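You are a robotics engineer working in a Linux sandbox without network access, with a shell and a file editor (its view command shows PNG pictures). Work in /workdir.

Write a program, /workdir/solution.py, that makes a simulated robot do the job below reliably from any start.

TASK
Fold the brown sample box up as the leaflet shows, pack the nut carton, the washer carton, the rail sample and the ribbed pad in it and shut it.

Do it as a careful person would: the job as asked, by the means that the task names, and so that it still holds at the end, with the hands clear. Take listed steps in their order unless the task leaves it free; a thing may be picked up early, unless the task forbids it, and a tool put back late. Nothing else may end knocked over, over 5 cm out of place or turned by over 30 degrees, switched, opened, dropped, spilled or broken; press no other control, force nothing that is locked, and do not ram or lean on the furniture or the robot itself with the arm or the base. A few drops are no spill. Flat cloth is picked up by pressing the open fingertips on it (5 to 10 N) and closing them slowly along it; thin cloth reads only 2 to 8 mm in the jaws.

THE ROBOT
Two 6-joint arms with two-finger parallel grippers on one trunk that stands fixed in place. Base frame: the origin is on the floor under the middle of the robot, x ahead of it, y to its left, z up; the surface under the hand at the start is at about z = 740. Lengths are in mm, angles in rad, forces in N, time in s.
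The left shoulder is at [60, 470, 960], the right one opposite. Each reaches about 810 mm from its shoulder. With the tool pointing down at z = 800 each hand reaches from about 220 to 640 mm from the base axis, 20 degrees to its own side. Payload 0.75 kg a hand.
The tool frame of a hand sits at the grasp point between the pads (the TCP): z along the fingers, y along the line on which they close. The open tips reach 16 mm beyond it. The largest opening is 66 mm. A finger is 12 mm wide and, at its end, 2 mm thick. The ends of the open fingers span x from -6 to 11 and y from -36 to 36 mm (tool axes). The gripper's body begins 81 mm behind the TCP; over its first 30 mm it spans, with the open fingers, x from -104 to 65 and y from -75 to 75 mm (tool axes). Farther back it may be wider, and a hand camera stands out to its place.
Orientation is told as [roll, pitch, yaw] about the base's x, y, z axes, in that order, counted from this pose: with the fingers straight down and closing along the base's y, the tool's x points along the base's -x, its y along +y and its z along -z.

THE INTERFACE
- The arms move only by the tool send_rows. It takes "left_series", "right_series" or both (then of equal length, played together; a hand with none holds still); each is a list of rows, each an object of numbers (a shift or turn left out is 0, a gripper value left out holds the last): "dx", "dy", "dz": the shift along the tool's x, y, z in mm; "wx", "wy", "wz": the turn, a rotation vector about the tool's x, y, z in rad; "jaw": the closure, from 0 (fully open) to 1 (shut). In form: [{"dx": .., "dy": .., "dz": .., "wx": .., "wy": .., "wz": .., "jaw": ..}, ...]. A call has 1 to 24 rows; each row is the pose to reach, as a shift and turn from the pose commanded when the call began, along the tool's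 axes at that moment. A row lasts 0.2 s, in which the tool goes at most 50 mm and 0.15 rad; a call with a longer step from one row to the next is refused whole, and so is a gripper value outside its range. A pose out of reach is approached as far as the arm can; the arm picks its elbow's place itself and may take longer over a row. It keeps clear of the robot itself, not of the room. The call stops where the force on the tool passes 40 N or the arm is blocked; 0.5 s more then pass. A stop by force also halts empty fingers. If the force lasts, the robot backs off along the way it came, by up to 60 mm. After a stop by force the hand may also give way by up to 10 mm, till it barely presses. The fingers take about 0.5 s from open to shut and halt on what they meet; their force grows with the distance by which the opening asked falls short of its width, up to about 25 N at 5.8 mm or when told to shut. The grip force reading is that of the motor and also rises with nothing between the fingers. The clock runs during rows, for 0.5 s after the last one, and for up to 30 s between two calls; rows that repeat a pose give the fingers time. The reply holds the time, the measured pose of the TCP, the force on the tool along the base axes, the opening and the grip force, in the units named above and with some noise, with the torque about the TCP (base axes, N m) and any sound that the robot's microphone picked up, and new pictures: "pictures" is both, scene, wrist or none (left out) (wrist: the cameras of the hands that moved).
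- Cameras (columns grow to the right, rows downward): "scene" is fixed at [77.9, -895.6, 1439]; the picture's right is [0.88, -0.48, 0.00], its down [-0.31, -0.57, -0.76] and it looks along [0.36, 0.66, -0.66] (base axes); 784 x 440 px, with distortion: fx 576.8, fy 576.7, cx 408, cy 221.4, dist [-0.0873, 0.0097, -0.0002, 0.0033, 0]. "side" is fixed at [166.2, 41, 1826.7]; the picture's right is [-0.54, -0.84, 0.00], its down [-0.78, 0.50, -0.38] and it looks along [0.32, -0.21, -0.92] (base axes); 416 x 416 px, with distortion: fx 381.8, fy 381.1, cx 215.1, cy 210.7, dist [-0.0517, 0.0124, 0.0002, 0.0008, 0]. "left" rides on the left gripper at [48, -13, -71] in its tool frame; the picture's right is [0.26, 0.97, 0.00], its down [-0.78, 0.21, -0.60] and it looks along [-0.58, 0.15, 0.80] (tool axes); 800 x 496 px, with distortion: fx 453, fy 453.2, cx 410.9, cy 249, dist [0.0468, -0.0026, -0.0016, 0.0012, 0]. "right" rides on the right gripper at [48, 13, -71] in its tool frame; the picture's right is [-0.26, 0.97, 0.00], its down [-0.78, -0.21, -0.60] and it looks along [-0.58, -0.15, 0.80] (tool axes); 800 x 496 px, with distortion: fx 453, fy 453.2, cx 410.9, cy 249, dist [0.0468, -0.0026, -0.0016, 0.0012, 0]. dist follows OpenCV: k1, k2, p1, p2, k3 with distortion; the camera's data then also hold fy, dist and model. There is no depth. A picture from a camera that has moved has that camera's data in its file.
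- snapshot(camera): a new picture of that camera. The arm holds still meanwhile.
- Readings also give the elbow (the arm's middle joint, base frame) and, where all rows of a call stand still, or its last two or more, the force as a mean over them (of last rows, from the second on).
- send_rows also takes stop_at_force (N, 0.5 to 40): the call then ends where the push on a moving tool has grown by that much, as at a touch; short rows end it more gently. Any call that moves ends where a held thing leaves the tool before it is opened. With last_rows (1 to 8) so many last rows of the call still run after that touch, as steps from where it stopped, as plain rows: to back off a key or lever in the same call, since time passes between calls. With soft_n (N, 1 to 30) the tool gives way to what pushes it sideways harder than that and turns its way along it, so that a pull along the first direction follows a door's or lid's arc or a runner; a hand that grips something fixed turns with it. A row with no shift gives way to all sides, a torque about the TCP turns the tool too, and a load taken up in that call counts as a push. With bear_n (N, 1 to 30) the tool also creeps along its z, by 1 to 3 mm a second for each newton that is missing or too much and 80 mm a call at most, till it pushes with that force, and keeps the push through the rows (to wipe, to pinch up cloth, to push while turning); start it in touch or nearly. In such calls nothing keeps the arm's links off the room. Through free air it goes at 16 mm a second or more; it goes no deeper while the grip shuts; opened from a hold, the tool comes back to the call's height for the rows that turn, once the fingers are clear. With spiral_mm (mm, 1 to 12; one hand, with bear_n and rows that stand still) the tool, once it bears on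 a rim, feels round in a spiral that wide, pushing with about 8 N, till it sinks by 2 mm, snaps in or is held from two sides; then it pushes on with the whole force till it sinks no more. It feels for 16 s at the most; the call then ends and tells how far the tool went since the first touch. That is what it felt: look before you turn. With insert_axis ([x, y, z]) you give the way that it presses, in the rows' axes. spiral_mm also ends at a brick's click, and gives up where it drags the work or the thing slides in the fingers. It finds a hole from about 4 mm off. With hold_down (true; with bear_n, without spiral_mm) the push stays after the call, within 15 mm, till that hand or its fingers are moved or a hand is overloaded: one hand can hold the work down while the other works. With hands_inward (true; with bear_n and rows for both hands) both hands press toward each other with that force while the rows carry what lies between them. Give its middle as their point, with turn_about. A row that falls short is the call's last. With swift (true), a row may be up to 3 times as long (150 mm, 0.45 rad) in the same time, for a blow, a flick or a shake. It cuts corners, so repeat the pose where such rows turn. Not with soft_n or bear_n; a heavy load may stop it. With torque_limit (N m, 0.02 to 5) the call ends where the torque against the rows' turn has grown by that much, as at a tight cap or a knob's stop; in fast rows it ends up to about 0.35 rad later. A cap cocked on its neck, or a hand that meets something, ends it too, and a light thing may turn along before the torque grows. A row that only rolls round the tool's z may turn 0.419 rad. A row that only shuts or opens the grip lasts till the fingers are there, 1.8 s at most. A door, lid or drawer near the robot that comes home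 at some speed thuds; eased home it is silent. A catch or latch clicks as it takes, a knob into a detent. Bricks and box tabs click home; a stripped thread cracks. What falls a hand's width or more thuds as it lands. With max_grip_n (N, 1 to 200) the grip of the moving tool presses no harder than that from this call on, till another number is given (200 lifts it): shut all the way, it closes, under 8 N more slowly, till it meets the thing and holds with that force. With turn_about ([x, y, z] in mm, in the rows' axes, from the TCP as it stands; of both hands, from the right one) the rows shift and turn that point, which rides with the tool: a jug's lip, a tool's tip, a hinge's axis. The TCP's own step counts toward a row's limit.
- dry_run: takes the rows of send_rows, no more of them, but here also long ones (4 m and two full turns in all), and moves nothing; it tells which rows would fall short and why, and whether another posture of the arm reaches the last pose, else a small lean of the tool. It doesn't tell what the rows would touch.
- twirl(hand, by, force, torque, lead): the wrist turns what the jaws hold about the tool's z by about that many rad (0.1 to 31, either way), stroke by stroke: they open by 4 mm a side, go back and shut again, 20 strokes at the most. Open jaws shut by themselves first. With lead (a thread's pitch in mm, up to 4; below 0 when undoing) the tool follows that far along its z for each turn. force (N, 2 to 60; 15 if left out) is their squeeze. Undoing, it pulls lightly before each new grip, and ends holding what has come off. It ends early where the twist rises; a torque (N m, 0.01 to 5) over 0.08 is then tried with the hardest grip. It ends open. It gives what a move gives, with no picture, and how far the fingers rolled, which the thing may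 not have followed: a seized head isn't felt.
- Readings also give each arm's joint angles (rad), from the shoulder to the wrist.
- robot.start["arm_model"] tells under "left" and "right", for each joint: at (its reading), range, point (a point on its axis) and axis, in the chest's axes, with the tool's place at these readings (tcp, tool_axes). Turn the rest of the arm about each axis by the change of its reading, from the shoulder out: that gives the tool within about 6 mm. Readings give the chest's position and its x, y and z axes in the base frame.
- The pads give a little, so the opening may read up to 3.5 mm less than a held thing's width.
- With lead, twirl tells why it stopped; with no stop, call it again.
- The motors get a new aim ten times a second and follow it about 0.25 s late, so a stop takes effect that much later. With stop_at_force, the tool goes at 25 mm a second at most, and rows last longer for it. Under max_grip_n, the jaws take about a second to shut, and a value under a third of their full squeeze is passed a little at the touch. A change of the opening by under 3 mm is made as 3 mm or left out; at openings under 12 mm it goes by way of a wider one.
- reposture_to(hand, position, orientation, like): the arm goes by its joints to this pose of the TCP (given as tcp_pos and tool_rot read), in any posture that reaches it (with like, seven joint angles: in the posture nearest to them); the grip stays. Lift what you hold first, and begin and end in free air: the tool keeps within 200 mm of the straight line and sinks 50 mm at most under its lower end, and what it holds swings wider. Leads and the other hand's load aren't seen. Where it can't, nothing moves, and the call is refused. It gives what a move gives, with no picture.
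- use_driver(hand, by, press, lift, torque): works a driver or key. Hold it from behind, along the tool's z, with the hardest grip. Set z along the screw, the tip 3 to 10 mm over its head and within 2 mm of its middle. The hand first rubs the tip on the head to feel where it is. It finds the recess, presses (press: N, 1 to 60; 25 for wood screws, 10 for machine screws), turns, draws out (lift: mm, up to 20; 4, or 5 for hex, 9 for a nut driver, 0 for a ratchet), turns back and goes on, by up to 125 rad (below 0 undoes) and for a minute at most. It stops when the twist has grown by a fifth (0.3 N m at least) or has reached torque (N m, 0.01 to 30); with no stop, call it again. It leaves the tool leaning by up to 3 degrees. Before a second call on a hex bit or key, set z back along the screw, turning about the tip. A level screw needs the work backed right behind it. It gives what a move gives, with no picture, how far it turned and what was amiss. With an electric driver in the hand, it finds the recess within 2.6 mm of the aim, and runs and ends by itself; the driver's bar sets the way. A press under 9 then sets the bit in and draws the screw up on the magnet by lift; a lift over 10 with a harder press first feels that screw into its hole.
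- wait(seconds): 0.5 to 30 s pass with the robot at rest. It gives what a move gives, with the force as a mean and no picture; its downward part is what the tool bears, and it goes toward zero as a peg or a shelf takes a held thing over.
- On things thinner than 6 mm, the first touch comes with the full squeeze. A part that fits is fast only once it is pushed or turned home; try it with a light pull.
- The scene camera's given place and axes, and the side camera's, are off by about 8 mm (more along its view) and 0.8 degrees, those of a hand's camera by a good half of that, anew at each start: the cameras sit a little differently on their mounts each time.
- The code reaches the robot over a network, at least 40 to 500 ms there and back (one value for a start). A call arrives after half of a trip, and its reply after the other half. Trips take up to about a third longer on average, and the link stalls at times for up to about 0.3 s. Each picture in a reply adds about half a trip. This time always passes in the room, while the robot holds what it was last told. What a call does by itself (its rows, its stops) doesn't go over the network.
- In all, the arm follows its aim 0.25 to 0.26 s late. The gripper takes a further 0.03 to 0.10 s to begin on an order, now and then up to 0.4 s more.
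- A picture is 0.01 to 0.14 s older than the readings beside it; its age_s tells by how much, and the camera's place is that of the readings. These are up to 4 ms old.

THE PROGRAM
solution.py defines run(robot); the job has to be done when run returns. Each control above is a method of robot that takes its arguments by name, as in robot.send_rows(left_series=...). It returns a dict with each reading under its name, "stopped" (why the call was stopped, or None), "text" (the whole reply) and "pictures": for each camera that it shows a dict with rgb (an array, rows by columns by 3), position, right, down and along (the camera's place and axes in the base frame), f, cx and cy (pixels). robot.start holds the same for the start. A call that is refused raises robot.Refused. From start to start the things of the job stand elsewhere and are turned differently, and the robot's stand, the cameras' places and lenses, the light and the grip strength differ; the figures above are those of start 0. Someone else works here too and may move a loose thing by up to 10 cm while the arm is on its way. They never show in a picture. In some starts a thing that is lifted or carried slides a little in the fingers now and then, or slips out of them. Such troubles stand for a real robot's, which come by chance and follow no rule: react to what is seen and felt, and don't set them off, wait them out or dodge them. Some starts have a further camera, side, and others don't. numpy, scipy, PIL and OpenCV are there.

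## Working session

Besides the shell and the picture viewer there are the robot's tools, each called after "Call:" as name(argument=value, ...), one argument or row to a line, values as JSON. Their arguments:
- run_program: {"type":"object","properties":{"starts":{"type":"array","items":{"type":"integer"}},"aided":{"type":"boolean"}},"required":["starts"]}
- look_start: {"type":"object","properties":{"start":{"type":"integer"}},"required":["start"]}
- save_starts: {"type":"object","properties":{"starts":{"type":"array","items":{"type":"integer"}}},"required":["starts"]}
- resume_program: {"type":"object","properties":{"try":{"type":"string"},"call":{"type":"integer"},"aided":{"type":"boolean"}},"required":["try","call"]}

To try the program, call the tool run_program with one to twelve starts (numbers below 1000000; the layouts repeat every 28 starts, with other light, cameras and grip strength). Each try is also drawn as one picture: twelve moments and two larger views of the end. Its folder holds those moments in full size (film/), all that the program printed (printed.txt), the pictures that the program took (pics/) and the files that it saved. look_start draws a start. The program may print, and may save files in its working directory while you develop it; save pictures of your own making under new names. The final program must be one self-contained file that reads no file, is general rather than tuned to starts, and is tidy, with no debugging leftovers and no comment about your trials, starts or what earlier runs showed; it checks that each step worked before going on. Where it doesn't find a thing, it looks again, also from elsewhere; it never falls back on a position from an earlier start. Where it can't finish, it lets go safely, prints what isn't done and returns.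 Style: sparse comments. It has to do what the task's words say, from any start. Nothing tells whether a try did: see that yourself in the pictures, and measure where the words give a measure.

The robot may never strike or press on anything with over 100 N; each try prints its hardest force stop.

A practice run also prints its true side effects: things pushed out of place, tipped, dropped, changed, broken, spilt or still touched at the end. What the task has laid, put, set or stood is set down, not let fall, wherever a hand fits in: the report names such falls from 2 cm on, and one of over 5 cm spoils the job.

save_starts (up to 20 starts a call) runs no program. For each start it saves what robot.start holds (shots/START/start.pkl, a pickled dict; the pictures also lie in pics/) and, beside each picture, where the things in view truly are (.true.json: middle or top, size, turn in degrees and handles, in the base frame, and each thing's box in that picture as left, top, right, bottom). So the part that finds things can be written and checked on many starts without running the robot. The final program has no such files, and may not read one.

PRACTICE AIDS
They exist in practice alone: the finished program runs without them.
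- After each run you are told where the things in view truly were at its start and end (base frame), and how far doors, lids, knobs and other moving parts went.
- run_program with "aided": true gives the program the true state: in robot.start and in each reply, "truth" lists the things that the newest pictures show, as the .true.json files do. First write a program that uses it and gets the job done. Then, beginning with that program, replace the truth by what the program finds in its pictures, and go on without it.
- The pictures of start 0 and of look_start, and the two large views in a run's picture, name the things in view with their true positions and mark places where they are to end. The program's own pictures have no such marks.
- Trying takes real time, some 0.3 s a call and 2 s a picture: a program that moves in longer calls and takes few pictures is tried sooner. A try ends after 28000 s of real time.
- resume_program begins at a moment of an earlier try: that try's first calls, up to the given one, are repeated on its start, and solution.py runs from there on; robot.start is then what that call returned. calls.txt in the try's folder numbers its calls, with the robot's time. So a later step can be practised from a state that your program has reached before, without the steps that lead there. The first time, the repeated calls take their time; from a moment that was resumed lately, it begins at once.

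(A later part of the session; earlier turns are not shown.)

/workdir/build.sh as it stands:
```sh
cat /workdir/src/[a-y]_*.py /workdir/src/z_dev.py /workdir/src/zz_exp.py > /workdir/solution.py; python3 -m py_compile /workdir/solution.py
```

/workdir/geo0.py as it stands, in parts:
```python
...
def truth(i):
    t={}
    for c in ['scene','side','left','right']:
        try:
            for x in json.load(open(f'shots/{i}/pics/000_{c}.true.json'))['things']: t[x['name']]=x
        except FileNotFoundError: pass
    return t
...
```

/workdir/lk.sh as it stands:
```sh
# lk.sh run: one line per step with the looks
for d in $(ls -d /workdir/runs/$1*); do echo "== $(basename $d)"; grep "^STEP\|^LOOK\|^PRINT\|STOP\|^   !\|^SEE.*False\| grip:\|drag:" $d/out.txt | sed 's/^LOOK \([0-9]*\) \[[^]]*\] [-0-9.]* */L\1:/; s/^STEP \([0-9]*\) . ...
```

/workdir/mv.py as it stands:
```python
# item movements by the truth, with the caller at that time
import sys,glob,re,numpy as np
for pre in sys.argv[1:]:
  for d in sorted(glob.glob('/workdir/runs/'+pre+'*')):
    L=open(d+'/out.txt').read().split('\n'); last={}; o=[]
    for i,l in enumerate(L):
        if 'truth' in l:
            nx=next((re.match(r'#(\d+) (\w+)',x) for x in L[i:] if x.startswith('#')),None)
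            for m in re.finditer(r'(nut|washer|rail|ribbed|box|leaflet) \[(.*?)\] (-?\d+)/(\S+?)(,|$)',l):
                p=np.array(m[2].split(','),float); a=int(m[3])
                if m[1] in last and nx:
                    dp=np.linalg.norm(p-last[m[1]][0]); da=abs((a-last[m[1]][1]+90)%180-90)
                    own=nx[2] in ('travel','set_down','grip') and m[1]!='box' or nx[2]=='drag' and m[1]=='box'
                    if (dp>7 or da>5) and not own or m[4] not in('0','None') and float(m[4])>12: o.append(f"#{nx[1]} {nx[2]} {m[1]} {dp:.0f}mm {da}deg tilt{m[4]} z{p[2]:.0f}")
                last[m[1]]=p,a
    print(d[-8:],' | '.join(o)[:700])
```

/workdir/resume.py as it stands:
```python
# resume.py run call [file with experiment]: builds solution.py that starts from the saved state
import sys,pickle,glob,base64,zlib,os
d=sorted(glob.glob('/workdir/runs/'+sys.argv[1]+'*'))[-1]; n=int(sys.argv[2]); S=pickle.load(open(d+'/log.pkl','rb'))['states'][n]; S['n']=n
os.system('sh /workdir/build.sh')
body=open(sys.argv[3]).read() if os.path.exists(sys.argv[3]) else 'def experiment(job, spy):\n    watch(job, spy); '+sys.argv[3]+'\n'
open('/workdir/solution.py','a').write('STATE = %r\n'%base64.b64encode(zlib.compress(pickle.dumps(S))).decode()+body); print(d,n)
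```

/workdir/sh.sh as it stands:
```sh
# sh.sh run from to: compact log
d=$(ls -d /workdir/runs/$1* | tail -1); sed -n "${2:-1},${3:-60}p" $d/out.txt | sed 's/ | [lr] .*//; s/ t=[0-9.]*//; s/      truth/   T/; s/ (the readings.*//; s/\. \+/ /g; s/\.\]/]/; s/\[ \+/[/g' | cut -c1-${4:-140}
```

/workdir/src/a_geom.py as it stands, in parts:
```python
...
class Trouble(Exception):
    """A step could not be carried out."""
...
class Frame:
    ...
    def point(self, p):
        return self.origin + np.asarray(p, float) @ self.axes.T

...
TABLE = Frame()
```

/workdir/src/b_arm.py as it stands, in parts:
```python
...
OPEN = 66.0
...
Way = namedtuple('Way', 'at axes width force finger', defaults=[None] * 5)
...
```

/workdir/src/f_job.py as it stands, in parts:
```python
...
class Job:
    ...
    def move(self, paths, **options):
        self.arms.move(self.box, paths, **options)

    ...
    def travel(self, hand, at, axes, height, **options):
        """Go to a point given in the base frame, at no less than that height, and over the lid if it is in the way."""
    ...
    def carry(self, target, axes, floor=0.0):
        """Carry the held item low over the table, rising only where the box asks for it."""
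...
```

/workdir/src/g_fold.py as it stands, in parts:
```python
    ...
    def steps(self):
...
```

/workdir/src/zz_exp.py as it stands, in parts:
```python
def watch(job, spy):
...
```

Call:
run_program(
  starts=[156,157,161,162,163,164,167],
  aided=true,
)

```text
start 156: the program ran to its end; ended at 961 s after 408 calls; force stops 0; side effects: none; picture: runs/064_start156/film.png
truly, at the start (base frame, mm): brown sample box middle [376.0, -80.0, 741.0], turned 31.0 degrees; nut carton middle [307.0, 253.0, 749.0], turned -50.0 degrees; brown sample box inside top [375.0, -79.0, 743.0], turned 31.0 degrees; washer carton middle [523.0, 269.0, 749.0], turned 98.0 degrees; rail sample middle [304.0, -340.0, 750.0], turned -142.0 degrees; ribbed pad middle [540.0, -375.0, 749.0], turned -171.0 degrees; brown sample box lid middle [274.0, 87.0, 741.0], turned to -0.0 degrees (shut 90.0, open 0.0); brown sample box back wall middle [324.0, 6.0, 741.0], turned to -0.0 degrees (shut 90.0, open 0.0); brown sample box lid flap middle [227.0, 165.0, 741.0], turned to 0.0 degrees (shut 90.0, open 0.0); brown sample box left lid wing middle [179.0, 33.0, 741.0], turned to 0.0 degrees (shut 90.0, open 0.0); brown sample box left side middle [273.0, -143.0, 741.0], turned to 0.0 degrees (shut 90.0, open 0.0); brown sample box right lid wing middle [367.0, 147.0, 741.0], turned to 0.0 degrees (shut 90.0, open 0.0); brown sample box left front ear middle [326.0, -231.0, 741.0], turned to -0.0 degrees (shut 90.0, open 0.0); brown sample box left back ear middle [221.0, -57.0, 741.0], turned to 0.0 degrees (shut 90.0, open 0.0); brown sample box front wall middle [429.0, -167.0, 741.0], turned to -0.0 degrees (shut 90.0, open 0.0); brown sample box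 right back ear middle [427.0, 68.0, 741.0], turned to 0.0 degrees (shut 90.0, open 0.0)
truly, at the end (base frame, mm): brown sample box middle [412.0, -46.0, 741.0], turned -8.0 degrees; nut carton middle [465.0, -37.0, 752.0], turned -95.0 degrees; brown sample box inside top [412.0, -44.0, 743.0], turned -8.0 degrees; washer carton middle [375.0, -12.0, 752.0], turned 83.0 degrees; rail sample middle [421.0, -27.0, 753.0], turned -98.0 degrees; ribbed pad middle [364.0, -76.0, 752.0], turned -97.0 degrees; brown sample box wall top middle [402.0, -118.0, 790.0], turned to 80.5 degrees (shut 90.0, open 0.0); brown sample box front wall middle [401.0, -122.0, 766.0], turned to 89.5 degrees (shut 90.0, open 0.0); brown sample box inner wall middle [402.0, -115.0, 767.0], turned to 98.6 degrees (shut 90.0, open 0.0); brown sample box lid flap middle [403.0, -110.0, 765.0], turned to 85.4 degrees (shut 90.0, open 0.0); brown sample box left front ear middle [335.0, -109.0, 766.0], turned to 89.6 degrees (shut 90.0, open 0.0); brown sample box right front ear middle [469.0, -127.0, 766.0], turned to 89.6 degrees (shut 90.0, open 0.0); brown sample box back wall middle [422.0, 31.0, 766.0], turned to 87.6 degrees (shut 90.0, open 0.0); brown sample box lid middle [413.0, -39.0, 787.0], turned to 94.3 degrees (shut 90.0, open 0.0); brown sample box left back ear middle [353.0, 37.0, 766.0], turned to 89.4 degrees (shut 90.0, open 0.0); brown sample box right back ear middle [491.0, 18.0, 766.0], turned to 89.6 degrees (shut 90.0, open 0.0)
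truly, parts that move: brown sample box lid turns from 90 (shut) to 0 (open) degrees: -0 at the start, -0.2 to 94.3 on the way, 94.3 at the end; brown sample box back wall turns from 90 (shut) to 0 (open) degrees: -0 at the start, -0.3 to 90.5 on the way, 87.6 at the end; brown sample box lid flap turns from 90 (shut) to 0 (open) degrees: 0 at the start, 0 to 117.5 on the way, 85.4 at the end; brown sample box left lid wing turns from 90 (shut) to 0 (open) degrees: 0 at the start, 0 to 160.8 on the way, 95.2 at the end; brown sample box left side turns from 90 (shut) to 0 (open) degrees: 0 at the start, 0 to 145.7 on the way, 89.4 at the end; brown sample box right lid wing turns from 90 (shut) to 0 (open) degrees: 0 at the start, 0 to 157.2 on the way, 92.9 at the end; brown sample box left front ear turns from 90 (shut) to 0 (open) degrees: -0 at the start, -26.8 to 151.3 on the way, 89.6 at the end; brown sample box left back ear turns from 90 (shut) to 0 (open) degrees: 0 at the start, -26.7 to 151.1 on the way, 89.4 at the end
done 960.6

start 157: the program ran to its end; ended at 977 s after 435 calls; force stops 0; side effects: none; picture: runs/064_start157/film.png
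truly, at the start (base frame, mm): brown sample box middle [433.0, -69.0, 741.0], turned 13.0 degrees; nut carton middle [297.0, 290.0, 749.0], turned -47.0 degrees; brown sample box inside top [433.0, -67.0, 743.0], turned 13.0 degrees; washer carton middle [631.0, 256.0, 749.0], turned 20.0 degrees; rail sample middle [353.0, -321.0, 750.0], turned 35.0 degrees; ribbed pad middle [526.0, -329.0, 749.0], turned -85.0 degrees; brown sample box left lid wing middle [280.0, 100.0, 741.0], turned to 0.0 degrees (shut 90.0, open 0.0); brown sample box lid middle [388.0, 122.0, 741.0], turned to 0.0 degrees (shut 90.0, open 0.0); brown sample box left front ear middle [340.0, -196.0, 741.0], turned to -0.0 degrees (shut 90.0, open 0.0); brown sample box lid flap middle [367.0, 211.0, 741.0], turned to 0.0 degrees (shut 90.0, open 0.0); brown sample box back wall middle [410.0, 29.0, 741.0], turned to -0.0 degrees (shut 90.0, open 0.0); brown sample box left back ear middle [293.0, 1.0, 741.0], turned to 0.0 degrees (shut 90.0, open 0.0); brown sample box front wall middle [456.0, -167.0, 741.0], turned to -0.0 degrees (shut 90.0, open 0.0); brown sample box wall top middle [463.0, -193.0, 741.0], turned to -0.0 degrees (shut 90.0, open 0.0); brown sample box inner wall middle [469.0, -220.0, 741.0], turned to 0.0 degrees (shut 90.0, open 0.0); brown sample box left side middle [316.0, -97.0, 741.0], turned to 0.0 degrees (shut 90.0, open 0.0)
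truly, at the end (base frame, mm): brown sample box middle [399.0, -42.0, 741.0], turned -7.0 degrees; nut carton middle [449.0, -33.0, 752.0], turned -96.0 degrees; brown sample box inside top [399.0, -41.0, 743.0], turned -7.0 degrees; washer carton middle [358.0, -9.0, 752.0], turned -97.0 degrees; rail sample middle [403.0, -25.0, 753.0], turned 83.0 degrees; brown sample box wall top middle [389.0, -115.0, 790.0], turned to 80.5 degrees (shut 90.0, open 0.0); brown sample box front wall middle [389.0, -119.0, 766.0], turned to 89.5 degrees (shut 90.0, open 0.0); brown sample box inner wall middle [390.0, -112.0, 767.0], turned to 98.6 degrees (shut 90.0, open 0.0); brown sample box lid flap middle [390.0, -108.0, 765.0], turned to 86.6 degrees (shut 90.0, open 0.0); brown sample box left front ear middle [322.0, -107.0, 766.0], turned to 89.6 degrees (shut 90.0, open 0.0); brown sample box right front ear middle [456.0, -124.0, 766.0], turned to 89.6 degrees (shut 90.0, open 0.0); brown sample box back wall middle [409.0, 34.0, 766.0], turned to 88.6 degrees (shut 90.0, open 0.0); brown sample box lid middle [400.0, -36.0, 787.0], turned to 93.3 degrees (shut 90.0, open 0.0); brown sample box left back ear middle [339.0, 39.0, 766.0], turned to 89.8 degrees (shut 90.0, open 0.0); brown sample box right back ear middle [477.0, 21.0, 766.0], turned to 89.5 degrees (shut 90.0, open 0.0); brown sample box left lid wing middle [309.0, -27.0, 769.0], turned to 92.7 degrees (shut 90.0, open 0.0)
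truly, parts that move: brown sample box left lid wing turns from 90 (shut) to 0 (open) degrees: 0 at the start, 0 to 156.4 on the way, 92.7 at the end; brown sample box lid turns from 90 (shut) to 0 (open) degrees: 0 at the start, -0.1 to 93.3 on the way, 93.3 at the end; brown sample box left front ear turns from 90 (shut) to 0 (open) degrees: -0 at the start, -29 to 151.3 on the way, 89.6 at the end; brown sample box lid flap turns from 90 (shut) to 0 (open) degrees: 0 at the start, -0.1 to 115.2 on the way, 86.6 at the end; brown sample box back wall turns from 90 (shut) to 0 (open) degrees: -0 at the start, -0.2 to 90.5 on the way, 88.6 at the end; brown sample box left back ear turns from 90 (shut) to 0 (open) degrees: 0 at the start, -28.9 to 151.3 on the way, 89.8 at the end; brown sample box front wall turns from 90 (shut) to 0 (open) degrees: -0 at the start, -0 to 90.9 on the way, 89.5 at the end; brown sample box wall top turns from 90 (shut) to 0 (open) degrees: -0 at the start, -0.1 to 99 on the way, 80.5 at the end
done 977.1

start 161: the program ran to its end; ended at 1047 s after 427 calls; force stops 0; side effects: none; picture: runs/064_start161/film.png
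truly, at the start (base frame, mm): brown sample box middle [354.0, -187.0, 741.0], turned 38.0 degrees; nut carton middle [587.0, 223.0, 749.0], turned -123.0 degrees; brown sample box inside top [353.0, -186.0, 743.0], turned 38.0 degrees; washer carton middle [471.0, 313.0, 749.0], turned -172.0 degrees; rail sample middle [333.0, -471.0, 750.0], turned -50.0 degrees; ribbed pad middle [516.0, -478.0, 749.0], turned 118.0 degrees; brown sample box right lid wing middle [320.0, 38.0, 741.0], turned to 0.0 degrees (shut 90.0, open 0.0); brown sample box right back ear middle [388.0, -35.0, 741.0], turned to 0.0 degrees (shut 90.0, open 0.0); brown sample box lid middle [234.0, -32.0, 741.0], turned to -0.0 degrees (shut 90.0, open 0.0); brown sample box left front ear middle [321.0, -342.0, 741.0], turned to -0.0 degrees (shut 90.0, open 0.0); brown sample box back wall middle [292.0, -108.0, 741.0], turned to -0.0 degrees (shut 90.0, open 0.0); brown sample box front wall middle [415.0, -267.0, 741.0], turned to -0.0 degrees (shut 90.0, open 0.0); brown sample box wall top middle [432.0, -289.0, 741.0], turned to -0.0 degrees (shut 90.0, open 0.0); brown sample box right side middle [449.0, -114.0, 741.0], turned to 0.0 degrees (shut 90.0, open 0.0); brown sample box left side middle [258.0, -261.0, 741.0], turned to 0.0 degrees (shut 90.0, open 0.0); brown sample box inner wall middle [448.0, -310.0, 741.0], turned to -0.0 degrees (shut 90.0, open 0.0)
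truly, at the end (base frame, mm): brown sample box middle [418.0, -48.0, 741.0], turned -7.0 degrees; nut carton middle [466.0, -35.0, 752.0], turned -96.0 degrees; washer carton middle [376.0, -14.0, 752.0], turned 83.0 degrees; rail sample middle [423.0, -29.0, 753.0], turned 83.0 degrees; brown sample box wall top middle [409.0, -121.0, 790.0], turned to 81.2 degrees (shut 90.0, open 0.0); brown sample box front wall middle [409.0, -124.0, 766.0], turned to 89.5 degrees (shut 90.0, open 0.0); brown sample box inner wall middle [409.0, -117.0, 767.0], turned to 97.9 degrees (shut 90.0, open 0.0); brown sample box lid flap middle [410.0, -113.0, 765.0], turned to 85.8 degrees (shut 90.0, open 0.0); brown sample box left front ear middle [342.0, -113.0, 766.0], turned to 89.6 degrees (shut 90.0, open 0.0); brown sample box right front ear middle [476.0, -129.0, 766.0], turned to 89.6 degrees (shut 90.0, open 0.0); pipe saddle middle [495.0, 396.0, 755.0], turned -90.0 degrees; post cap middle [420.0, 395.0, 750.0], turned -90.0 degrees; brown sample box lid middle [419.0, -41.0, 787.0], turned to 94.0 degrees (shut 90.0, open 0.0); brown sample box back wall middle [427.0, 29.0, 766.0], turned to 88.0 degrees (shut 90.0, open 0.0); brown sample box left back ear middle [358.0, 33.0, 766.0], turned to 89.4 degrees (shut 90.0, open 0.0); brown sample box right back ear middle [496.0, 16.0, 766.0], turned to 90.4 degrees (shut 90.0, open 0.0)
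truly, parts that move: brown sample box right lid wing turns from 90 (shut) to 0 (open) degrees: 0 at the start, 0 to 162.9 on the way, 96.2 at the end; brown sample box right back ear turns from 90 (shut) to 0 (open) degrees: 0 at the start, -15.5 to 152 on the way, 90.4 at the end; brown sample box lid turns from 90 (shut) to 0 (open) degrees: -0 at the start, -0.1 to 94 on the way, 94 at the end; brown sample box left front ear turns from 90 (shut) to 0 (open) degrees: -0 at the start, -27.3 to 151.6 on the way, 89.6 at the end; brown sample box back wall turns from 90 (shut) to 0 (open) degrees: -0 at the start, -0.2 to 90.5 on the way, 88 at the end; brown sample box front wall turns from 90 (shut) to 0 (open) degrees: -0 at the start, -0.1 to 90.9 on the way, 89.5 at the end; brown sample box wall top turns from 90 (shut) to 0 (open) degrees: -0 at the start, -0.2 to 99.3 on the way, 81.2 at the end; brown sample box right side turns from 90 (shut) to 0 (open) degrees: 0 at the start, 0 to 141.8 on the way, 89.5 at the end
slide the flat box within reach: stopped in row 1 (left hand): the held thing left the tool; the commanded pose is now the measured one
done 1046.8

start 162: the program ran to its end; ended at 970 s after 365 calls; force stops 0; side effects: none; picture: runs/064_start162/film.png
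truly, at the start (base frame, mm): brown sample box middle [391.0, -27.0, 741.0], turned -1.0 degrees; nut carton middle [401.0, 390.0, 749.0], turned -74.0 degrees; brown sample box inside top [391.0, -25.0, 743.0], turned -1.0 degrees; washer carton middle [616.0, 335.0, 749.0], turned 121.0 degrees; rail sample middle [299.0, -327.0, 750.0], turned -104.0 degrees; ribbed pad middle [593.0, -235.0, 749.0], turned -45.0 degrees; brown sample box left lid wing middle [283.0, 174.0, 741.0], turned to 0.0 degrees (shut 90.0, open 0.0); brown sample box left front ear middle [269.0, -128.0, 741.0], turned to -0.0 degrees (shut 90.0, open 0.0); brown sample box wall top middle [389.0, -155.0, 741.0], turned to -0.0 degrees (shut 90.0, open 0.0); brown sample box front wall middle [389.0, -128.0, 741.0], turned to -0.0 degrees (shut 90.0, open 0.0); brown sample box inner wall middle [389.0, -182.0, 741.0], turned to 0.0 degrees (shut 90.0, open 0.0); brown sample box lid middle [393.0, 169.0, 741.0], turned to 0.0 degrees (shut 90.0, open 0.0); brown sample box left back ear middle [272.0, 75.0, 741.0], turned to 0.0 degrees (shut 90.0, open 0.0); brown sample box back wall middle [392.0, 74.0, 741.0], turned to -0.0 degrees (shut 90.0, open 0.0); brown sample box left side middle [270.0, -26.0, 741.0], turned to 0.0 degrees (shut 90.0, open 0.0); brown sample box lid flap middle [394.0, 260.0, 741.0], turned to 0.0 degrees (shut 90.0, open 0.0)
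truly, at the end (base frame, mm): brown sample box middle [412.0, -46.0, 741.0], turned -7.0 degrees; nut carton middle [459.0, -32.0, 752.0], turned -95.0 degrees; brown sample box inside top [413.0, -45.0, 743.0], turned -7.0 degrees; washer carton middle [370.0, -10.0, 752.0], turned 83.0 degrees; rail sample middle [413.0, -26.0, 753.0], turned -97.0 degrees; ribbed pad middle [365.0, -75.0, 752.0], turned -7.0 degrees; brown sample box wall top middle [404.0, -119.0, 790.0], turned to 81.1 degrees (shut 90.0, open 0.0); brown sample box front wall middle [403.0, -123.0, 766.0], turned to 89.5 degrees (shut 90.0, open 0.0); brown sample box inner wall middle [404.0, -115.0, 767.0], turned to 98.0 degrees (shut 90.0, open 0.0); brown sample box left front ear middle [337.0, -111.0, 766.0], turned to 89.6 degrees (shut 90.0, open 0.0); brown sample box lid flap middle [404.0, -111.0, 763.0], turned to 86.0 degrees (shut 90.0, open 0.0); brown sample box right front ear middle [471.0, -127.0, 766.0], turned to 89.6 degrees (shut 90.0, open 0.0); brown sample box back wall middle [422.0, 30.0, 766.0], turned to 88.7 degrees (shut 90.0, open 0.0); brown sample box lid middle [413.0, -40.0, 786.0], turned to 94.0 degrees (shut 90.0, open 0.0); brown sample box left back ear middle [352.0, 35.0, 766.0], turned to 89.6 degrees (shut 90.0, open 0.0); brown sample box right back ear middle [491.0, 18.0, 766.0], turned to 89.5 degrees (shut 90.0, open 0.0)
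truly, parts that move: brown sample box left lid wing turns from 90 (shut) to 0 (open) degrees: 0 at the start, 0 to 161.9 on the way, 96.3 at the end; brown sample box left front ear turns from 90 (shut) to 0 (open) degrees: -0 at the start, -25.3 to 152 on the way, 89.6 at the end; brown sample box wall top turns from 90 (shut) to 0 (open) degrees: -0 at the start, -0.1 to 98.3 on the way, 81.1 at the end; brown sample box front wall turns from 90 (shut) to 0 (open) degrees: -0 at the start, -0.1 to 90.8 on the way, 89.5 at the end; brown sample box inner wall turns from 90 (shut) to 0 (open) degrees: 0 at the start, 0 to 109.6 on the way, 98 at the end; brown sample box lid turns from 90 (shut) to 0 (open) degrees: 0 at the start, -0.1 to 94 on the way, 94 at the end; brown sample box left back ear turns from 90 (shut) to 0 (open) degrees: 0 at the start, -25.3 to 152.5 on the way, 89.6 at the end; brown sample box back wall turns from 90 (shut) to 0 (open) degrees: -0 at the start, -0.2 to 90.5 on the way, 88.7 at the end
done 968.7

start 163: the program ran to its end; ended at 935 s after 440 calls; force stops 0; side effects: none; picture: runs/064_start163/film.png
truly, at the start (base frame, mm): brown sample box middle [427.0, 14.0, 741.0], turned 36.0 degrees; nut carton middle [413.0, 371.0, 749.0], turned 47.0 degrees; brown sample box inside top [426.0, 15.0, 743.0], turned 36.0 degrees; washer carton middle [578.0, 341.0, 749.0], turned -107.0 degrees; rail sample middle [678.0, -265.0, 750.0], turned -133.0 degrees; ribbed pad middle [521.0, -248.0, 749.0], turned 2.0 degrees; brown sample box left side middle [330.0, -57.0, 741.0], turned to 0.0 degrees (shut 90.0, open 0.0); brown sample box left front ear middle [390.0, -140.0, 741.0], turned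 to -0.0 degrees (shut 90.0, open 0.0); brown sample box left back ear middle [271.0, 24.0, 741.0], turned to 0.0 degrees (shut 90.0, open 0.0); brown sample box front wall middle [486.0, -68.0, 741.0], turned to -0.0 degrees (shut 90.0, open 0.0); brown sample box wall top middle [503.0, -90.0, 741.0], turned to -0.0 degrees (shut 90.0, open 0.0); brown sample box inner wall middle [518.0, -112.0, 741.0], turned to -0.0 degrees (shut 90.0, open 0.0); brown sample box back wall middle [368.0, 95.0, 741.0], turned to -0.0 degrees (shut 90.0, open 0.0); brown sample box lid middle [312.0, 172.0, 741.0], turned to 0.0 degrees (shut 90.0, open 0.0); brown sample box left lid wing middle [221.0, 110.0, 741.0], turned to 0.0 degrees (shut 90.0, open 0.0); brown sample box right lid wing middle [399.0, 240.0, 741.0], turned to 0.0 degrees (shut 90.0, open 0.0)
truly, at the end (base frame, mm): brown sample box middle [399.0, -58.0, 741.0], turned -10.0 degrees; nut carton middle [448.0, -53.0, 752.0], turned -97.0 degrees; brown sample box inside top [400.0, -56.0, 743.0], turned -10.0 degrees; washer carton middle [361.0, -21.0, 752.0], turned -99.0 degrees; rail sample middle [407.0, -47.0, 753.0], turned -99.0 degrees; ribbed pad middle [352.0, -87.0, 752.0], turned 80.0 degrees; brown sample box wall top middle [387.0, -130.0, 790.0], turned to 80.3 degrees (shut 90.0, open 0.0); brown sample box front wall middle [386.0, -134.0, 766.0], turned to 89.5 degrees (shut 90.0, open 0.0); brown sample box inner wall middle [387.0, -127.0, 767.0], turned to 98.7 degrees (shut 90.0, open 0.0); brown sample box lid flap middle [388.0, -122.0, 765.0], turned to 86.3 degrees (shut 90.0, open 0.0); brown sample box left front ear middle [320.0, -119.0, 766.0], turned to 89.6 degrees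 (shut 90.0, open 0.0); brown sample box right front ear middle [453.0, -142.0, 766.0], turned to 89.6 degrees (shut 90.0, open 0.0); brown sample box back wall middle [412.0, 18.0, 766.0], turned to 88.3 degrees (shut 90.0, open 0.0); brown sample box lid middle [400.0, -52.0, 787.0], turned to 93.6 degrees (shut 90.0, open 0.0); brown sample box left back ear middle [343.0, 26.0, 766.0], turned to 89.5 degrees (shut 90.0, open 0.0); brown sample box right back ear middle [480.0, 2.0, 766.0], turned to 90.9 degrees (shut 90.0, open 0.0)
truly, parts that move: brown sample box left side turns from 90 (shut) to 0 (open) degrees: 0 at the start, 0 to 145.8 on the way, 89.3 at the end; brown sample box left front ear turns from 90 (shut) to 0 (open) degrees: -0 at the start, -27 to 151.3 on the way, 89.6 at the end; brown sample box left back ear turns from 90 (shut) to 0 (open) degrees: 0 at the start, -26.9 to 150.8 on the way, 89.5 at the end; brown sample box front wall turns from 90 (shut) to 0 (open) degrees: -0 at the start, -0.1 to 90.7 on the way, 89.5 at the end; brown sample box wall top turns from 90 (shut) to 0 (open) degrees: -0 at the start, -0.1 to 98.2 on the way, 80.3 at the end; brown sample box inner wall turns from 90 (shut) to 0 (open) degrees: -0 at the start, -0 to 110.1 on the way, 98.7 at the end; brown sample box back wall turns from 90 (shut) to 0 (open) degrees: -0 at the start, -0.2 to 90.5 on the way, 88.3 at the end; brown sample box lid turns from 90 (shut) to 0 (open) degrees: 0 at the start, -0.1 to 93.6 on the way, 93.6 at the end
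done 935.0

start 164: the program ran to its end; ended at 879 s after 406 calls; force stops 0; side effects: none; picture: runs/064_start164/film.png
truly, at the start (base frame, mm): brown sample box middle [402.0, -45.0, 741.0], turned -8.0 degrees; nut carton middle [432.0, 356.0, 749.0], turned 172.0 degrees; brown sample box inside top [402.0, -43.0, 743.0], turned -8.0 degrees; washer carton middle [293.0, 285.0, 749.0], turned -59.0 degrees; rail sample middle [441.0, -330.0, 750.0], turned -111.0 degrees; ribbed pad middle [659.0, -319.0, 749.0], turned 154.0 degrees; brown sample box inner wall middle [381.0, -198.0, 741.0], turned to 0.0 degrees (shut 90.0, open 0.0); brown sample box wall top middle [384.0, -172.0, 741.0], turned to -0.0 degrees (shut 90.0, open 0.0); brown sample box right front ear middle [507.0, -162.0, 741.0], turned to -0.0 degrees (shut 90.0, open 0.0); brown sample box front wall middle [388.0, -145.0, 741.0], turned to -0.0 degrees (shut 90.0, open 0.0); brown sample box left lid wing middle [319.0, 168.0, 741.0], turned to 0.0 degrees (shut 90.0, open 0.0); brown sample box left back ear middle [296.0, 71.0, 741.0], turned to 0.0 degrees (shut 90.0, open 0.0); brown sample box lid middle [428.0, 150.0, 741.0], turned to 0.0 degrees (shut 90.0, open 0.0); brown sample box back wall middle [415.0, 55.0, 741.0], turned to -0.0 degrees (shut 90.0, open 0.0); brown sample box right side middle [521.0, -61.0, 741.0], turned to 0.0 degrees (shut 90.0, open 0.0); brown sample box lid flap middle [440.0, 240.0, 741.0], turned to 0.0 degrees (shut 90.0, open 0.0)
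truly, at the end (base frame, mm): brown sample box middle [401.0, -49.0, 741.0], turned -10.0 degrees; nut carton middle [450.0, -41.0, 752.0], turned 82.0 degrees; brown sample box inside top [401.0, -47.0, 743.0], turned -10.0 degrees; washer carton middle [364.0, -12.0, 752.0], turned 80.0 degrees; rail sample middle [408.0, -30.0, 753.0], turned -99.0 degrees; ribbed pad middle [353.0, -77.0, 752.0], turned 170.0 degrees; brown sample box wall top middle [388.0, -121.0, 790.0], turned to 81.2 degrees (shut 90.0, open 0.0); brown sample box front wall middle [387.0, -125.0, 766.0], turned to 89.5 degrees (shut 90.0, open 0.0); brown sample box inner wall middle [389.0, -118.0, 767.0], turned to 97.9 degrees (shut 90.0, open 0.0); brown sample box lid flap middle [389.0, -113.0, 765.0], turned to 85.9 degrees (shut 90.0, open 0.0); brown sample box left front ear middle [322.0, -110.0, 766.0], turned to 89.6 degrees (shut 90.0, open 0.0); brown sample box right front ear middle [454.0, -133.0, 766.0], turned to 89.6 degrees (shut 90.0, open 0.0); brown sample box back wall middle [414.0, 27.0, 766.0], turned to 88.1 degrees (shut 90.0, open 0.0); brown sample box lid middle [402.0, -43.0, 787.0], turned to 93.9 degrees (shut 90.0, open 0.0); brown sample box left back ear middle [345.0, 35.0, 766.0], turned to 89.5 degrees (shut 90.0, open 0.0); brown sample box right back ear middle [482.0, 11.0, 766.0], turned to 89.4 degrees (shut 90.0, open 0.0)
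truly, parts that move: brown sample box inner wall turns from 90 (shut) to 0 (open) degrees: 0 at the start, 0 to 109.7 on the way, 97.9 at the end; brown sample box wall top turns from 90 (shut) to 0 (open) degrees: -0 at the start, -0 to 98.6 on the way, 81.2 at the end; brown sample box right front ear turns from 90 (shut) to 0 (open) degrees: -0 at the start, -16.3 to 143.9 on the way, 89.6 at the end; brown sample box front wall turns from 90 (shut) to 0 (open) degrees: -0 at the start, -0 to 91.1 on the way, 89.5 at the end; brown sample box left lid wing turns from 90 (shut) to 0 (open) degrees: 0 at the start, 0 to 158.8 on the way, 94.1 at the end; brown sample box left back ear turns from 90 (shut) to 0 (open) degrees: 0 at the start, -27.7 to 150.2 on the way, 89.5 at the end; brown sample box lid turns from 90 (shut) to 0 (open) degrees: 0 at the start, -0.1 to 93.9 on the way, 93.9 at the end; brown sample box back wall turns from 90 (shut) to 0 (open) degrees: -0 at the start, -0.2 to 90.5 on the way, 88.1 at the end
done 879.0

start 167: the program ran to its end; ended at 879 s after 378 calls; force stops 0; side effects: none; picture: runs/064_start167/film.png
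truly, at the start (base frame, mm): brown sample box middle [404.0, -105.0, 741.0], turned -26.0 degrees; nut carton middle [320.0, 334.0, 749.0], turned -102.0 degrees; brown sample box inside top [404.0, -104.0, 743.0], turned -26.0 degrees; washer carton middle [530.0, 357.0, 749.0], turned 155.0 degrees; rail sample middle [360.0, -376.0, 750.0], turned -162.0 degrees; ribbed pad middle [613.0, -315.0, 749.0], turned -175.0 degrees; brown sample box left back ear middle [339.0, 38.0, 741.0], turned to 0.0 degrees (shut 90.0, open 0.0); brown sample box left lid wing middle [392.0, 122.0, 741.0], turned to 0.0 degrees (shut 90.0, open 0.0); brown sample box front wall middle [359.0, -196.0, 741.0], turned to -0.0 degrees (shut 90.0, open 0.0); brown sample box wall top middle [347.0, -220.0, 741.0], turned to -0.0 degrees (shut 90.0, open 0.0); brown sample box left front ear middle [250.0, -144.0, 741.0], turned to -0.0 degrees (shut 90.0, open 0.0); brown sample box back wall middle [448.0, -15.0, 741.0], turned to -0.0 degrees (shut 90.0, open 0.0); brown sample box lid middle [490.0, 71.0, 741.0], turned to 0.0 degrees (shut 90.0, open 0.0); brown sample box left side middle [295.0, -52.0, 741.0], turned to 0.0 degrees (shut 90.0, open 0.0); brown sample box inner wall middle [336.0, -244.0, 741.0], turned to 0.0 degrees (shut 90.0, open 0.0); brown sample box lid flap middle [530.0, 153.0, 741.0], turned to 0.0 degrees (shut 90.0, open 0.0)
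truly, at the end (base frame, mm): brown sample box middle [411.0, -50.0, 741.0], turned -10.0 degrees; nut carton middle [460.0, -43.0, 752.0], turned -97.0 degrees; brown sample box inside top [411.0, -49.0, 743.0], turned -10.0 degrees; washer carton middle [370.0, -16.0, 752.0], turned 80.0 degrees; rail sample middle [412.0, -31.0, 753.0], turned -101.0 degrees; ribbed pad middle [358.0, -76.0, 752.0], turned -100.0 degrees; brown sample box wall top middle [398.0, -123.0, 790.0], turned to 80.9 degrees (shut 90.0, open 0.0); brown sample box front wall middle [398.0, -126.0, 766.0], turned to 89.5 degrees (shut 90.0, open 0.0); brown sample box inner wall middle [399.0, -119.0, 767.0], turned to 98.2 degrees (shut 90.0, open 0.0); brown sample box lid flap middle [400.0, -115.0, 765.0], turned to 87.0 degrees (shut 90.0, open 0.0); brown sample box left front ear middle [332.0, -111.0, 766.0], turned to 89.6 degrees (shut 90.0, open 0.0); brown sample box back wall middle [424.0, 26.0, 766.0], turned to 89.0 degrees (shut 90.0, open 0.0); brown sample box lid middle [412.0, -45.0, 787.0], turned to 93.0 degrees (shut 90.0, open 0.0); brown sample box left back ear middle [355.0, 34.0, 766.0], turned to 90.0 degrees (shut 90.0, open 0.0); brown sample box right back ear middle [492.0, 10.0, 766.0], turned to 89.5 degrees (shut 90.0, open 0.0); brown sample box left lid wing middle [322.0, -31.0, 769.0], turned to 94.0 degrees (shut 90.0, open 0.0)
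truly, parts that move: brown sample box left back ear turns from 90 (shut) to 0 (open) degrees: 0 at the start, -26.3 to 152.1 on the way, 90 at the end; brown sample box left lid wing turns from 90 (shut) to 0 (open) degrees: 0 at the start, 0 to 158.5 on the way, 94 at the end; brown sample box front wall turns from 90 (shut) to 0 (open) degrees: -0 at the start, -0.1 to 91 on the way, 89.5 at the end; brown sample box wall top turns from 90 (shut) to 0 (open) degrees: -0 at the start, -0.1 to 99.3 on the way, 80.9 at the end; brown sample box left front ear turns from 90 (shut) to 0 (open) degrees: -0 at the start, -26.4 to 152.2 on the way, 89.6 at the end; brown sample box back wall turns from 90 (shut) to 0 (open) degrees: -0 at the start, -0.1 to 90.5 on the way, 89 at the end; brown sample box lid turns from 90 (shut) to 0 (open) degrees: 0 at the start, -0.2 to 93 on the way, 93 at the end; brown sample box left side turns from 90 (shut) to 0 (open) degrees: 0 at the start, 0 to 145.6 on the way, 89.5 at the end
done 878.7
```

```bash
cd /workdir; rm -rf src_bak6; cp -r src src_bak6; python3 mv.py 064; for s in 157 161; do grep -o "ribbed \[[^]]*\] [^,]*" runs/064_start$s/out.txt | tail -1; done; n=$(grep -n "STOP" runs/064_start161/out.txt | head -1 | cut -d: -f1); sh sh.sh 064_start161 $((n-5)) $((n+6)) 130; sh lk.sh 064 330 | grep -v "^S0\|^S7\|^S8\|^S9\|^S10\|^S1 \|^$" | awk '{ if (gsub(/L[0-9]+:/,"&")>7 || $0 ~ /==/) print }' | sed 's/L[0-9]*://g'
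```

```text
start156 #314 carry nut 25mm 0deg tilt0 z789 | #316 travel nut 399mm 15deg tilt13 z961 | #319 set_down nut 6mm 0deg tilt13 z760 | #354 carry rail 152mm 0deg tilt0 z790 | #372 carry ribbed 194mm 1deg tilt1 z790
start157 #24 approach nut 56mm 2deg tilt0 z749 | #271 lift box 7mm 1deg tilt0 z742 | #340 carry nut 26mm 1deg tilt0 z790 | #381 carry rail 113mm 0deg tilt0 z790 | #399 carry ribbed 141mm 0deg tilt1 z794
start161 #353 carry washer 25mm 1deg tilt0 z790 | #373 carry rail 266mm 0deg tilt1 z791 | #391 carry ribbed 279mm 0deg tilt1 z794 | #421 tuck_lid box 7mm 1deg tilt0 z741 | #421 tuck_lid nut 7mm 1deg tilt0 z752
start162 #263 carry nut 71mm 0deg tilt0 z791 | #284 carry washer 44mm 0deg tilt0 z790 | #304 carry rail 132mm 0deg tilt0 z790 | #317 approach ribbed 67mm 0deg tilt0 z749 | #329 carry ribbed 50mm 1deg tilt1 z788
start163 #335 approach nut 67mm 6deg tilt0 z749 | #345 carry nut 131mm 0deg tilt0 z793 | #347 travel nut 165mm 41deg tilt13 z838 | #348 set_down nut 54mm 0deg tilt13 z784 | #349 set_down nut 15mm 0deg tilt13 z769 | #350 set_down nut 8mm 0deg tilt13 z761 | #366 carry washer 56mm 0deg tilt0 z791 | #386 carry rail 67mm 0deg tilt0 z792 | #404 carry ribbed 101mm 0deg tilt0 z794
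start164 #310 carry nut 40mm 0deg tilt0 z791 | #332 carry washer 84mm 0deg tilt0 z792 | #334 travel washer 248mm 62deg tilt24 z970 | #352 carry rail 114mm 0deg tilt0 z790 | #370 carry ribbed 42mm 0deg tilt0 z791
start167 #264 travel nut 135mm 1deg tilt13 z832 | #278 approach washer 74mm 2deg tilt0 z749 | #304 carry washer 54mm 1deg tilt0 z789 | #324 carry rail 170mm 0deg tilt0 z791 | #342 carry ribbed 121mm 0deg tilt1 z794
ribbed [352, -73, 752] -8/0
ribbed [373, -77, 752] 173/0
#77 grip:1103 l [465 311 8] lag [-2.2 -2.8 -1.4] w65.9
   T washer [472, 310, 750] -171/0
#78 grip:1104 l [465 311 8] lag [-1.3 -3.4 -1.5] w41.0
   T washer [470, 310, 769] -172/11
#79 grip:1108 l [465 311 46] lag [-2.5 -2.7 -3.8] w42.4
   STOP stopped in row 1 (left hand): the held thing left the tool; the commanded pose is now the measured o
   T washer [465, 310, 749] -167/0
#80 travel:1040 l [463 307 45] lag [0 0 0.] w10.0
PRINT slide the flat box within reach: stopped in row 1 (left hand): the held thing left the tool; the commanded pose is now the m
   at attempt:1627 place_blank:1328 clear_way:1206 park:1196 carry:1140 travel:1040 wrapper:1693 move:286
#82 let_go:1614 l [463 307 45] lag [-0 0.6 -0.6] w10.0
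#83 let_go:1618 l [443 305 103] lag [-0.6  1.2 -1.9] w10.0
== 064_start156
== 064_start157
S5  wing1=40/38? wing1=94/92? wing-1=2/1? wing-1=36/39? wing-1=94/93? flap=38/40? flap=57/58? 
== 064_start161
== 064_start162
== 064_start163
== 064_start164
== 064_start167
```

```bash
cd /workdir; cat > exp_d.py <<'EOF'
DROPS = {'nut carton': (20, 150, 225), 'washer carton': (0, 235, 225), 'rail sample': (10, -72, 88), 'ribbed pad': (-20, 10, 88)}
def experiment(job, spy):
    watch(job, spy); carry = job.carry
    def bad(target, axes, floor=0.0):
        hand, item = job.held[:2]
        if not floor or item.name not in DROPS: return carry(target, axes, floor)
        at = DROPS.pop(item.name); job.travel(hand, job.box.point(at), axes, at[2], step=25, carrying=True)
        job.arms.move(TABLE, {hand: [Way(width=OPEN)]}, hold=3); raise Trouble('dropped')
    job.carry = bad; steps(job, spy, 7)
EOF
grep "STEP 7" runs/064_start156/out.txt; python3 resume.py 064_start156 $(grep "STEP 7" runs/064_start156/out.txt | awk '{print $NF}') exp_d.py
cat > ev.sh <<'EOF'
# ev.sh run: item events
d=$(ls -d /workdir/runs/$1* | tail -1); grep "^STEP\|^PRINT\|STOP\|^SEE\|truth.*\(nut\|washer\|rail\|ribbed\|box\) \[\|^Trace\|Error" $d/out.txt | sed 's/      truth/ T/; s/ (the readings.*//; s/\.0\b//g; s/ (\(62, 42, 19\|80, 20, 20\|45, 45, 18\))//; s/ carton\| sample\| pad//g' | cut -c1-${2:-110}
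EOF
```

```text
STEP 7 pack the nut carton 303
/workdir/runs/064_start156 303
```

Call:
resume_program(
  try="064_start156",
  call=303,
  aided=true,
)

```text
start 156: the program ran to its end; ended at 1594 s after 521 calls; force stops 0; side effects: sb nuts was dropped, not set down; nut carton was let fall 21 cm into its place; picture: runs/065_start156/film.png
truly, at the start (base frame, mm): brown sample box middle [376.0, -80.0, 741.0], turned 31.0 degrees; nut carton middle [307.0, 253.0, 749.0], turned -50.0 degrees; brown sample box inside top [375.0, -79.0, 743.0], turned 31.0 degrees; washer carton middle [523.0, 269.0, 749.0], turned 98.0 degrees; rail sample middle [304.0, -340.0, 750.0], turned -142.0 degrees; ribbed pad middle [540.0, -375.0, 749.0], turned -171.0 degrees; brown sample box lid middle [274.0, 87.0, 741.0], turned to -0.0 degrees (shut 90.0, open 0.0); brown sample box back wall middle [324.0, 6.0, 741.0], turned to -0.0 degrees (shut 90.0, open 0.0); brown sample box lid flap middle [227.0, 165.0, 741.0], turned to 0.0 degrees (shut 90.0, open 0.0); brown sample box left lid wing middle [179.0, 33.0, 741.0], turned to 0.0 degrees (shut 90.0, open 0.0); brown sample box left side middle [273.0, -143.0, 741.0], turned to 0.0 degrees (shut 90.0, open 0.0); brown sample box right lid wing middle [367.0, 147.0, 741.0], turned to 0.0 degrees (shut 90.0, open 0.0); brown sample box left front ear middle [326.0, -231.0, 741.0], turned to -0.0 degrees (shut 90.0, open 0.0); brown sample box left back ear middle [221.0, -57.0, 741.0], turned to 0.0 degrees (shut 90.0, open 0.0); brown sample box front wall middle [429.0, -167.0, 741.0], turned to -0.0 degrees (shut 90.0, open 0.0); brown sample box right back ear middle [427.0, 68.0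, 741.0], turned to 0.0 degrees (shut 90.0, open 0.0)
truly, at the end (base frame, mm): brown sample box middle [412.0, -26.0, 784.0], turned -8.0 degrees; nut carton middle [453.0, 111.0, 752.0], turned -98.0 degrees; brown sample box inside top [413.0, -24.0, 784.0], turned -8.0 degrees; washer carton middle [575.0, 296.0, 749.0], turned 98.0 degrees; rail sample middle [304.0, -340.0, 750.0], turned -142.0 degrees; ribbed pad middle [540.0, -375.0, 749.0], turned -171.0 degrees; brown sample box lid flap middle [448.0, 237.0, 758.0], turned to 58.1 degrees (shut 90.0, open 0.0); brown sample box right front ear middle [473.0, -82.0, 845.0], turned to 89.6 degrees (shut 90.0, open 0.0); brown sample box front wall middle [406.0, -76.0, 847.0], turned to 89.5 degrees (shut 90.0, open 0.0); brown sample box wall top middle [408.0, -59.0, 866.0], turned to 80.3 degrees (shut 90.0, open 0.0); brown sample box inner wall middle [407.0, -69.0, 844.0], turned to 98.7 degrees (shut 90.0, open 0.0); brown sample box left lid wing middle [348.0, 171.0, 760.0], turned to 95.5 degrees (shut 90.0, open 0.0); brown sample box right lid wing middle [528.0, 147.0, 760.0], turned to 92.9 degrees (shut 90.0, open 0.0); brown sample box lid middle [437.0, 156.0, 741.0], turned to -0.0 degrees (shut 90.0, open 0.0); brown sample box left front ear middle [339.0, -64.0, 845.0], turned to 89.6 degrees (shut 90.0, open 0.0); post cap middle [470.0, 495.0, 750.0], turned -90.0 degrees
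truly, parts that move: brown sample box lid turns from 90 (shut) to 0 (open) degrees: -0 at the start, -0.2 to 15.6 on the way, -0 at the end; brown sample box back wall turns from 90 (shut) to 0 (open) degrees: -0 at the start, -0.3 to 90.5 on the way, 33.9 at the end; brown sample box lid flap turns from 90 (shut) to 0 (open) degrees: 0 at the start, 0 to 117.5 on the way, 58.1 at the end; brown sample box left lid wing turns from 90 (shut) to 0 (open) degrees: 0 at the start, 0 to 160.8 on the way, 95.5 at the end; brown sample box left side turns from 90 (shut) to 0 (open) degrees: 0 at the start, 0 to 145.7 on the way, 89.5 at the end; brown sample box right lid wing turns from 90 (shut) to 0 (open) degrees: 0 at the start, 0 to 157.2 on the way, 92.9 at the end; brown sample box left front ear turns from 90 (shut) to 0 (open) degrees: -0 at the start, -26.8 to 151.3 on the way, 89.6 at the end; brown sample box left back ear turns from 90 (shut) to 0 (open) degrees: 0 at the start, -26.7 to 151.1 on the way, 88.9 at the end
pack the nut carton: dropped
pack the nut carton: the box is not where it was
pack the nut carton: the nut carton could not be approached
pack the nut carton: the nut carton could not be approached
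Not done pack the nut carton
```

```bash
cd /workdir && ls && wc -l src/*.py && cat build.sh && cat exp_d.py
```

```text
__pycache__
ang.py
build.sh
cal.pkl
col.py
colstat.py
core.py
cover.py
dbg1.py
dev.py
drift.py
e1.py
ev.sh
exp.py
exp_a.py
exp_b.py
exp_d.py
exp_s.py
fake.py
fake2.py
fakephys.py
fitcal.py
fitcal2.py
fitcal3.py
fitfing.py
fitout.py
fk_all.sh
fk_sum.py
fl.py
forces.py
fs.sh
geo0.py
kf2.py
kfit.py
kin.py
lag.py
lag2.py
lag3.py
last.png
last.sh
lay.py
lf.py
lib0.py
lib1.py
lib2.py
lk.sh
log.pkl
mont.py
mv.py
out.sh
out.txt
pics
resume.py
runs
scan1.py
sh.sh
shots
show.py
solution.py
src
src_bak1
src_bak2
src_bak3
src_bak4
src_bak5
src_bak6
start0
t1.py
t10.py
t11.py
t12.py
t13.py
t14.py
t15.py
t16.py
t17.py
t18.py
t19.py
t2.py
t20.py
t21.py
t22.py
t23.py
t24.py
t3.py
t4.py
t5.py
t6.py
t7.py
t8.py
t9.py
util.py
v
vis.py
vis2.py
x1.py
   96 src/a_geom.py
  228 src/b_arm.py
  164 src/c_see.py
  215 src/d_box.py
  150 src/e_items.py
  490 src/f_job.py
  310 src/g_fold.py
   87 src/z_dev.py
   23 src/zz_exp.py
 1763 total
cat /workdir/src/[a-y]_*.py /workdir/src/z_dev.py /workdir/src/zz_exp.py > /workdir/solution.py; python3 -m py_compile /workdir/solution.py
DROPS = {'nut carton': (20, 150, 225), 'washer carton': (0, 235, 225), 'rail sample': (10, -72, 88), 'ribbed pad': (-20, 10, 88)}
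def experiment(job, spy):
    watch(job, spy); carry = job.carry
    def bad(target, axes, floor=0.0):
        hand, item = job.held[:2]
        if not floor or item.name not in DROPS: return carry(target, axes, floor)
        at = DROPS.pop(item.name); job.travel(hand, job.box.point(at), axes, at[2], step=25, carrying=True)
        job.arms.move(TABLE, {hand: [Way(width=OPEN)]}, hold=3); raise Trouble('dropped')
    job.carry = bad; steps(job, spy, 7)
```

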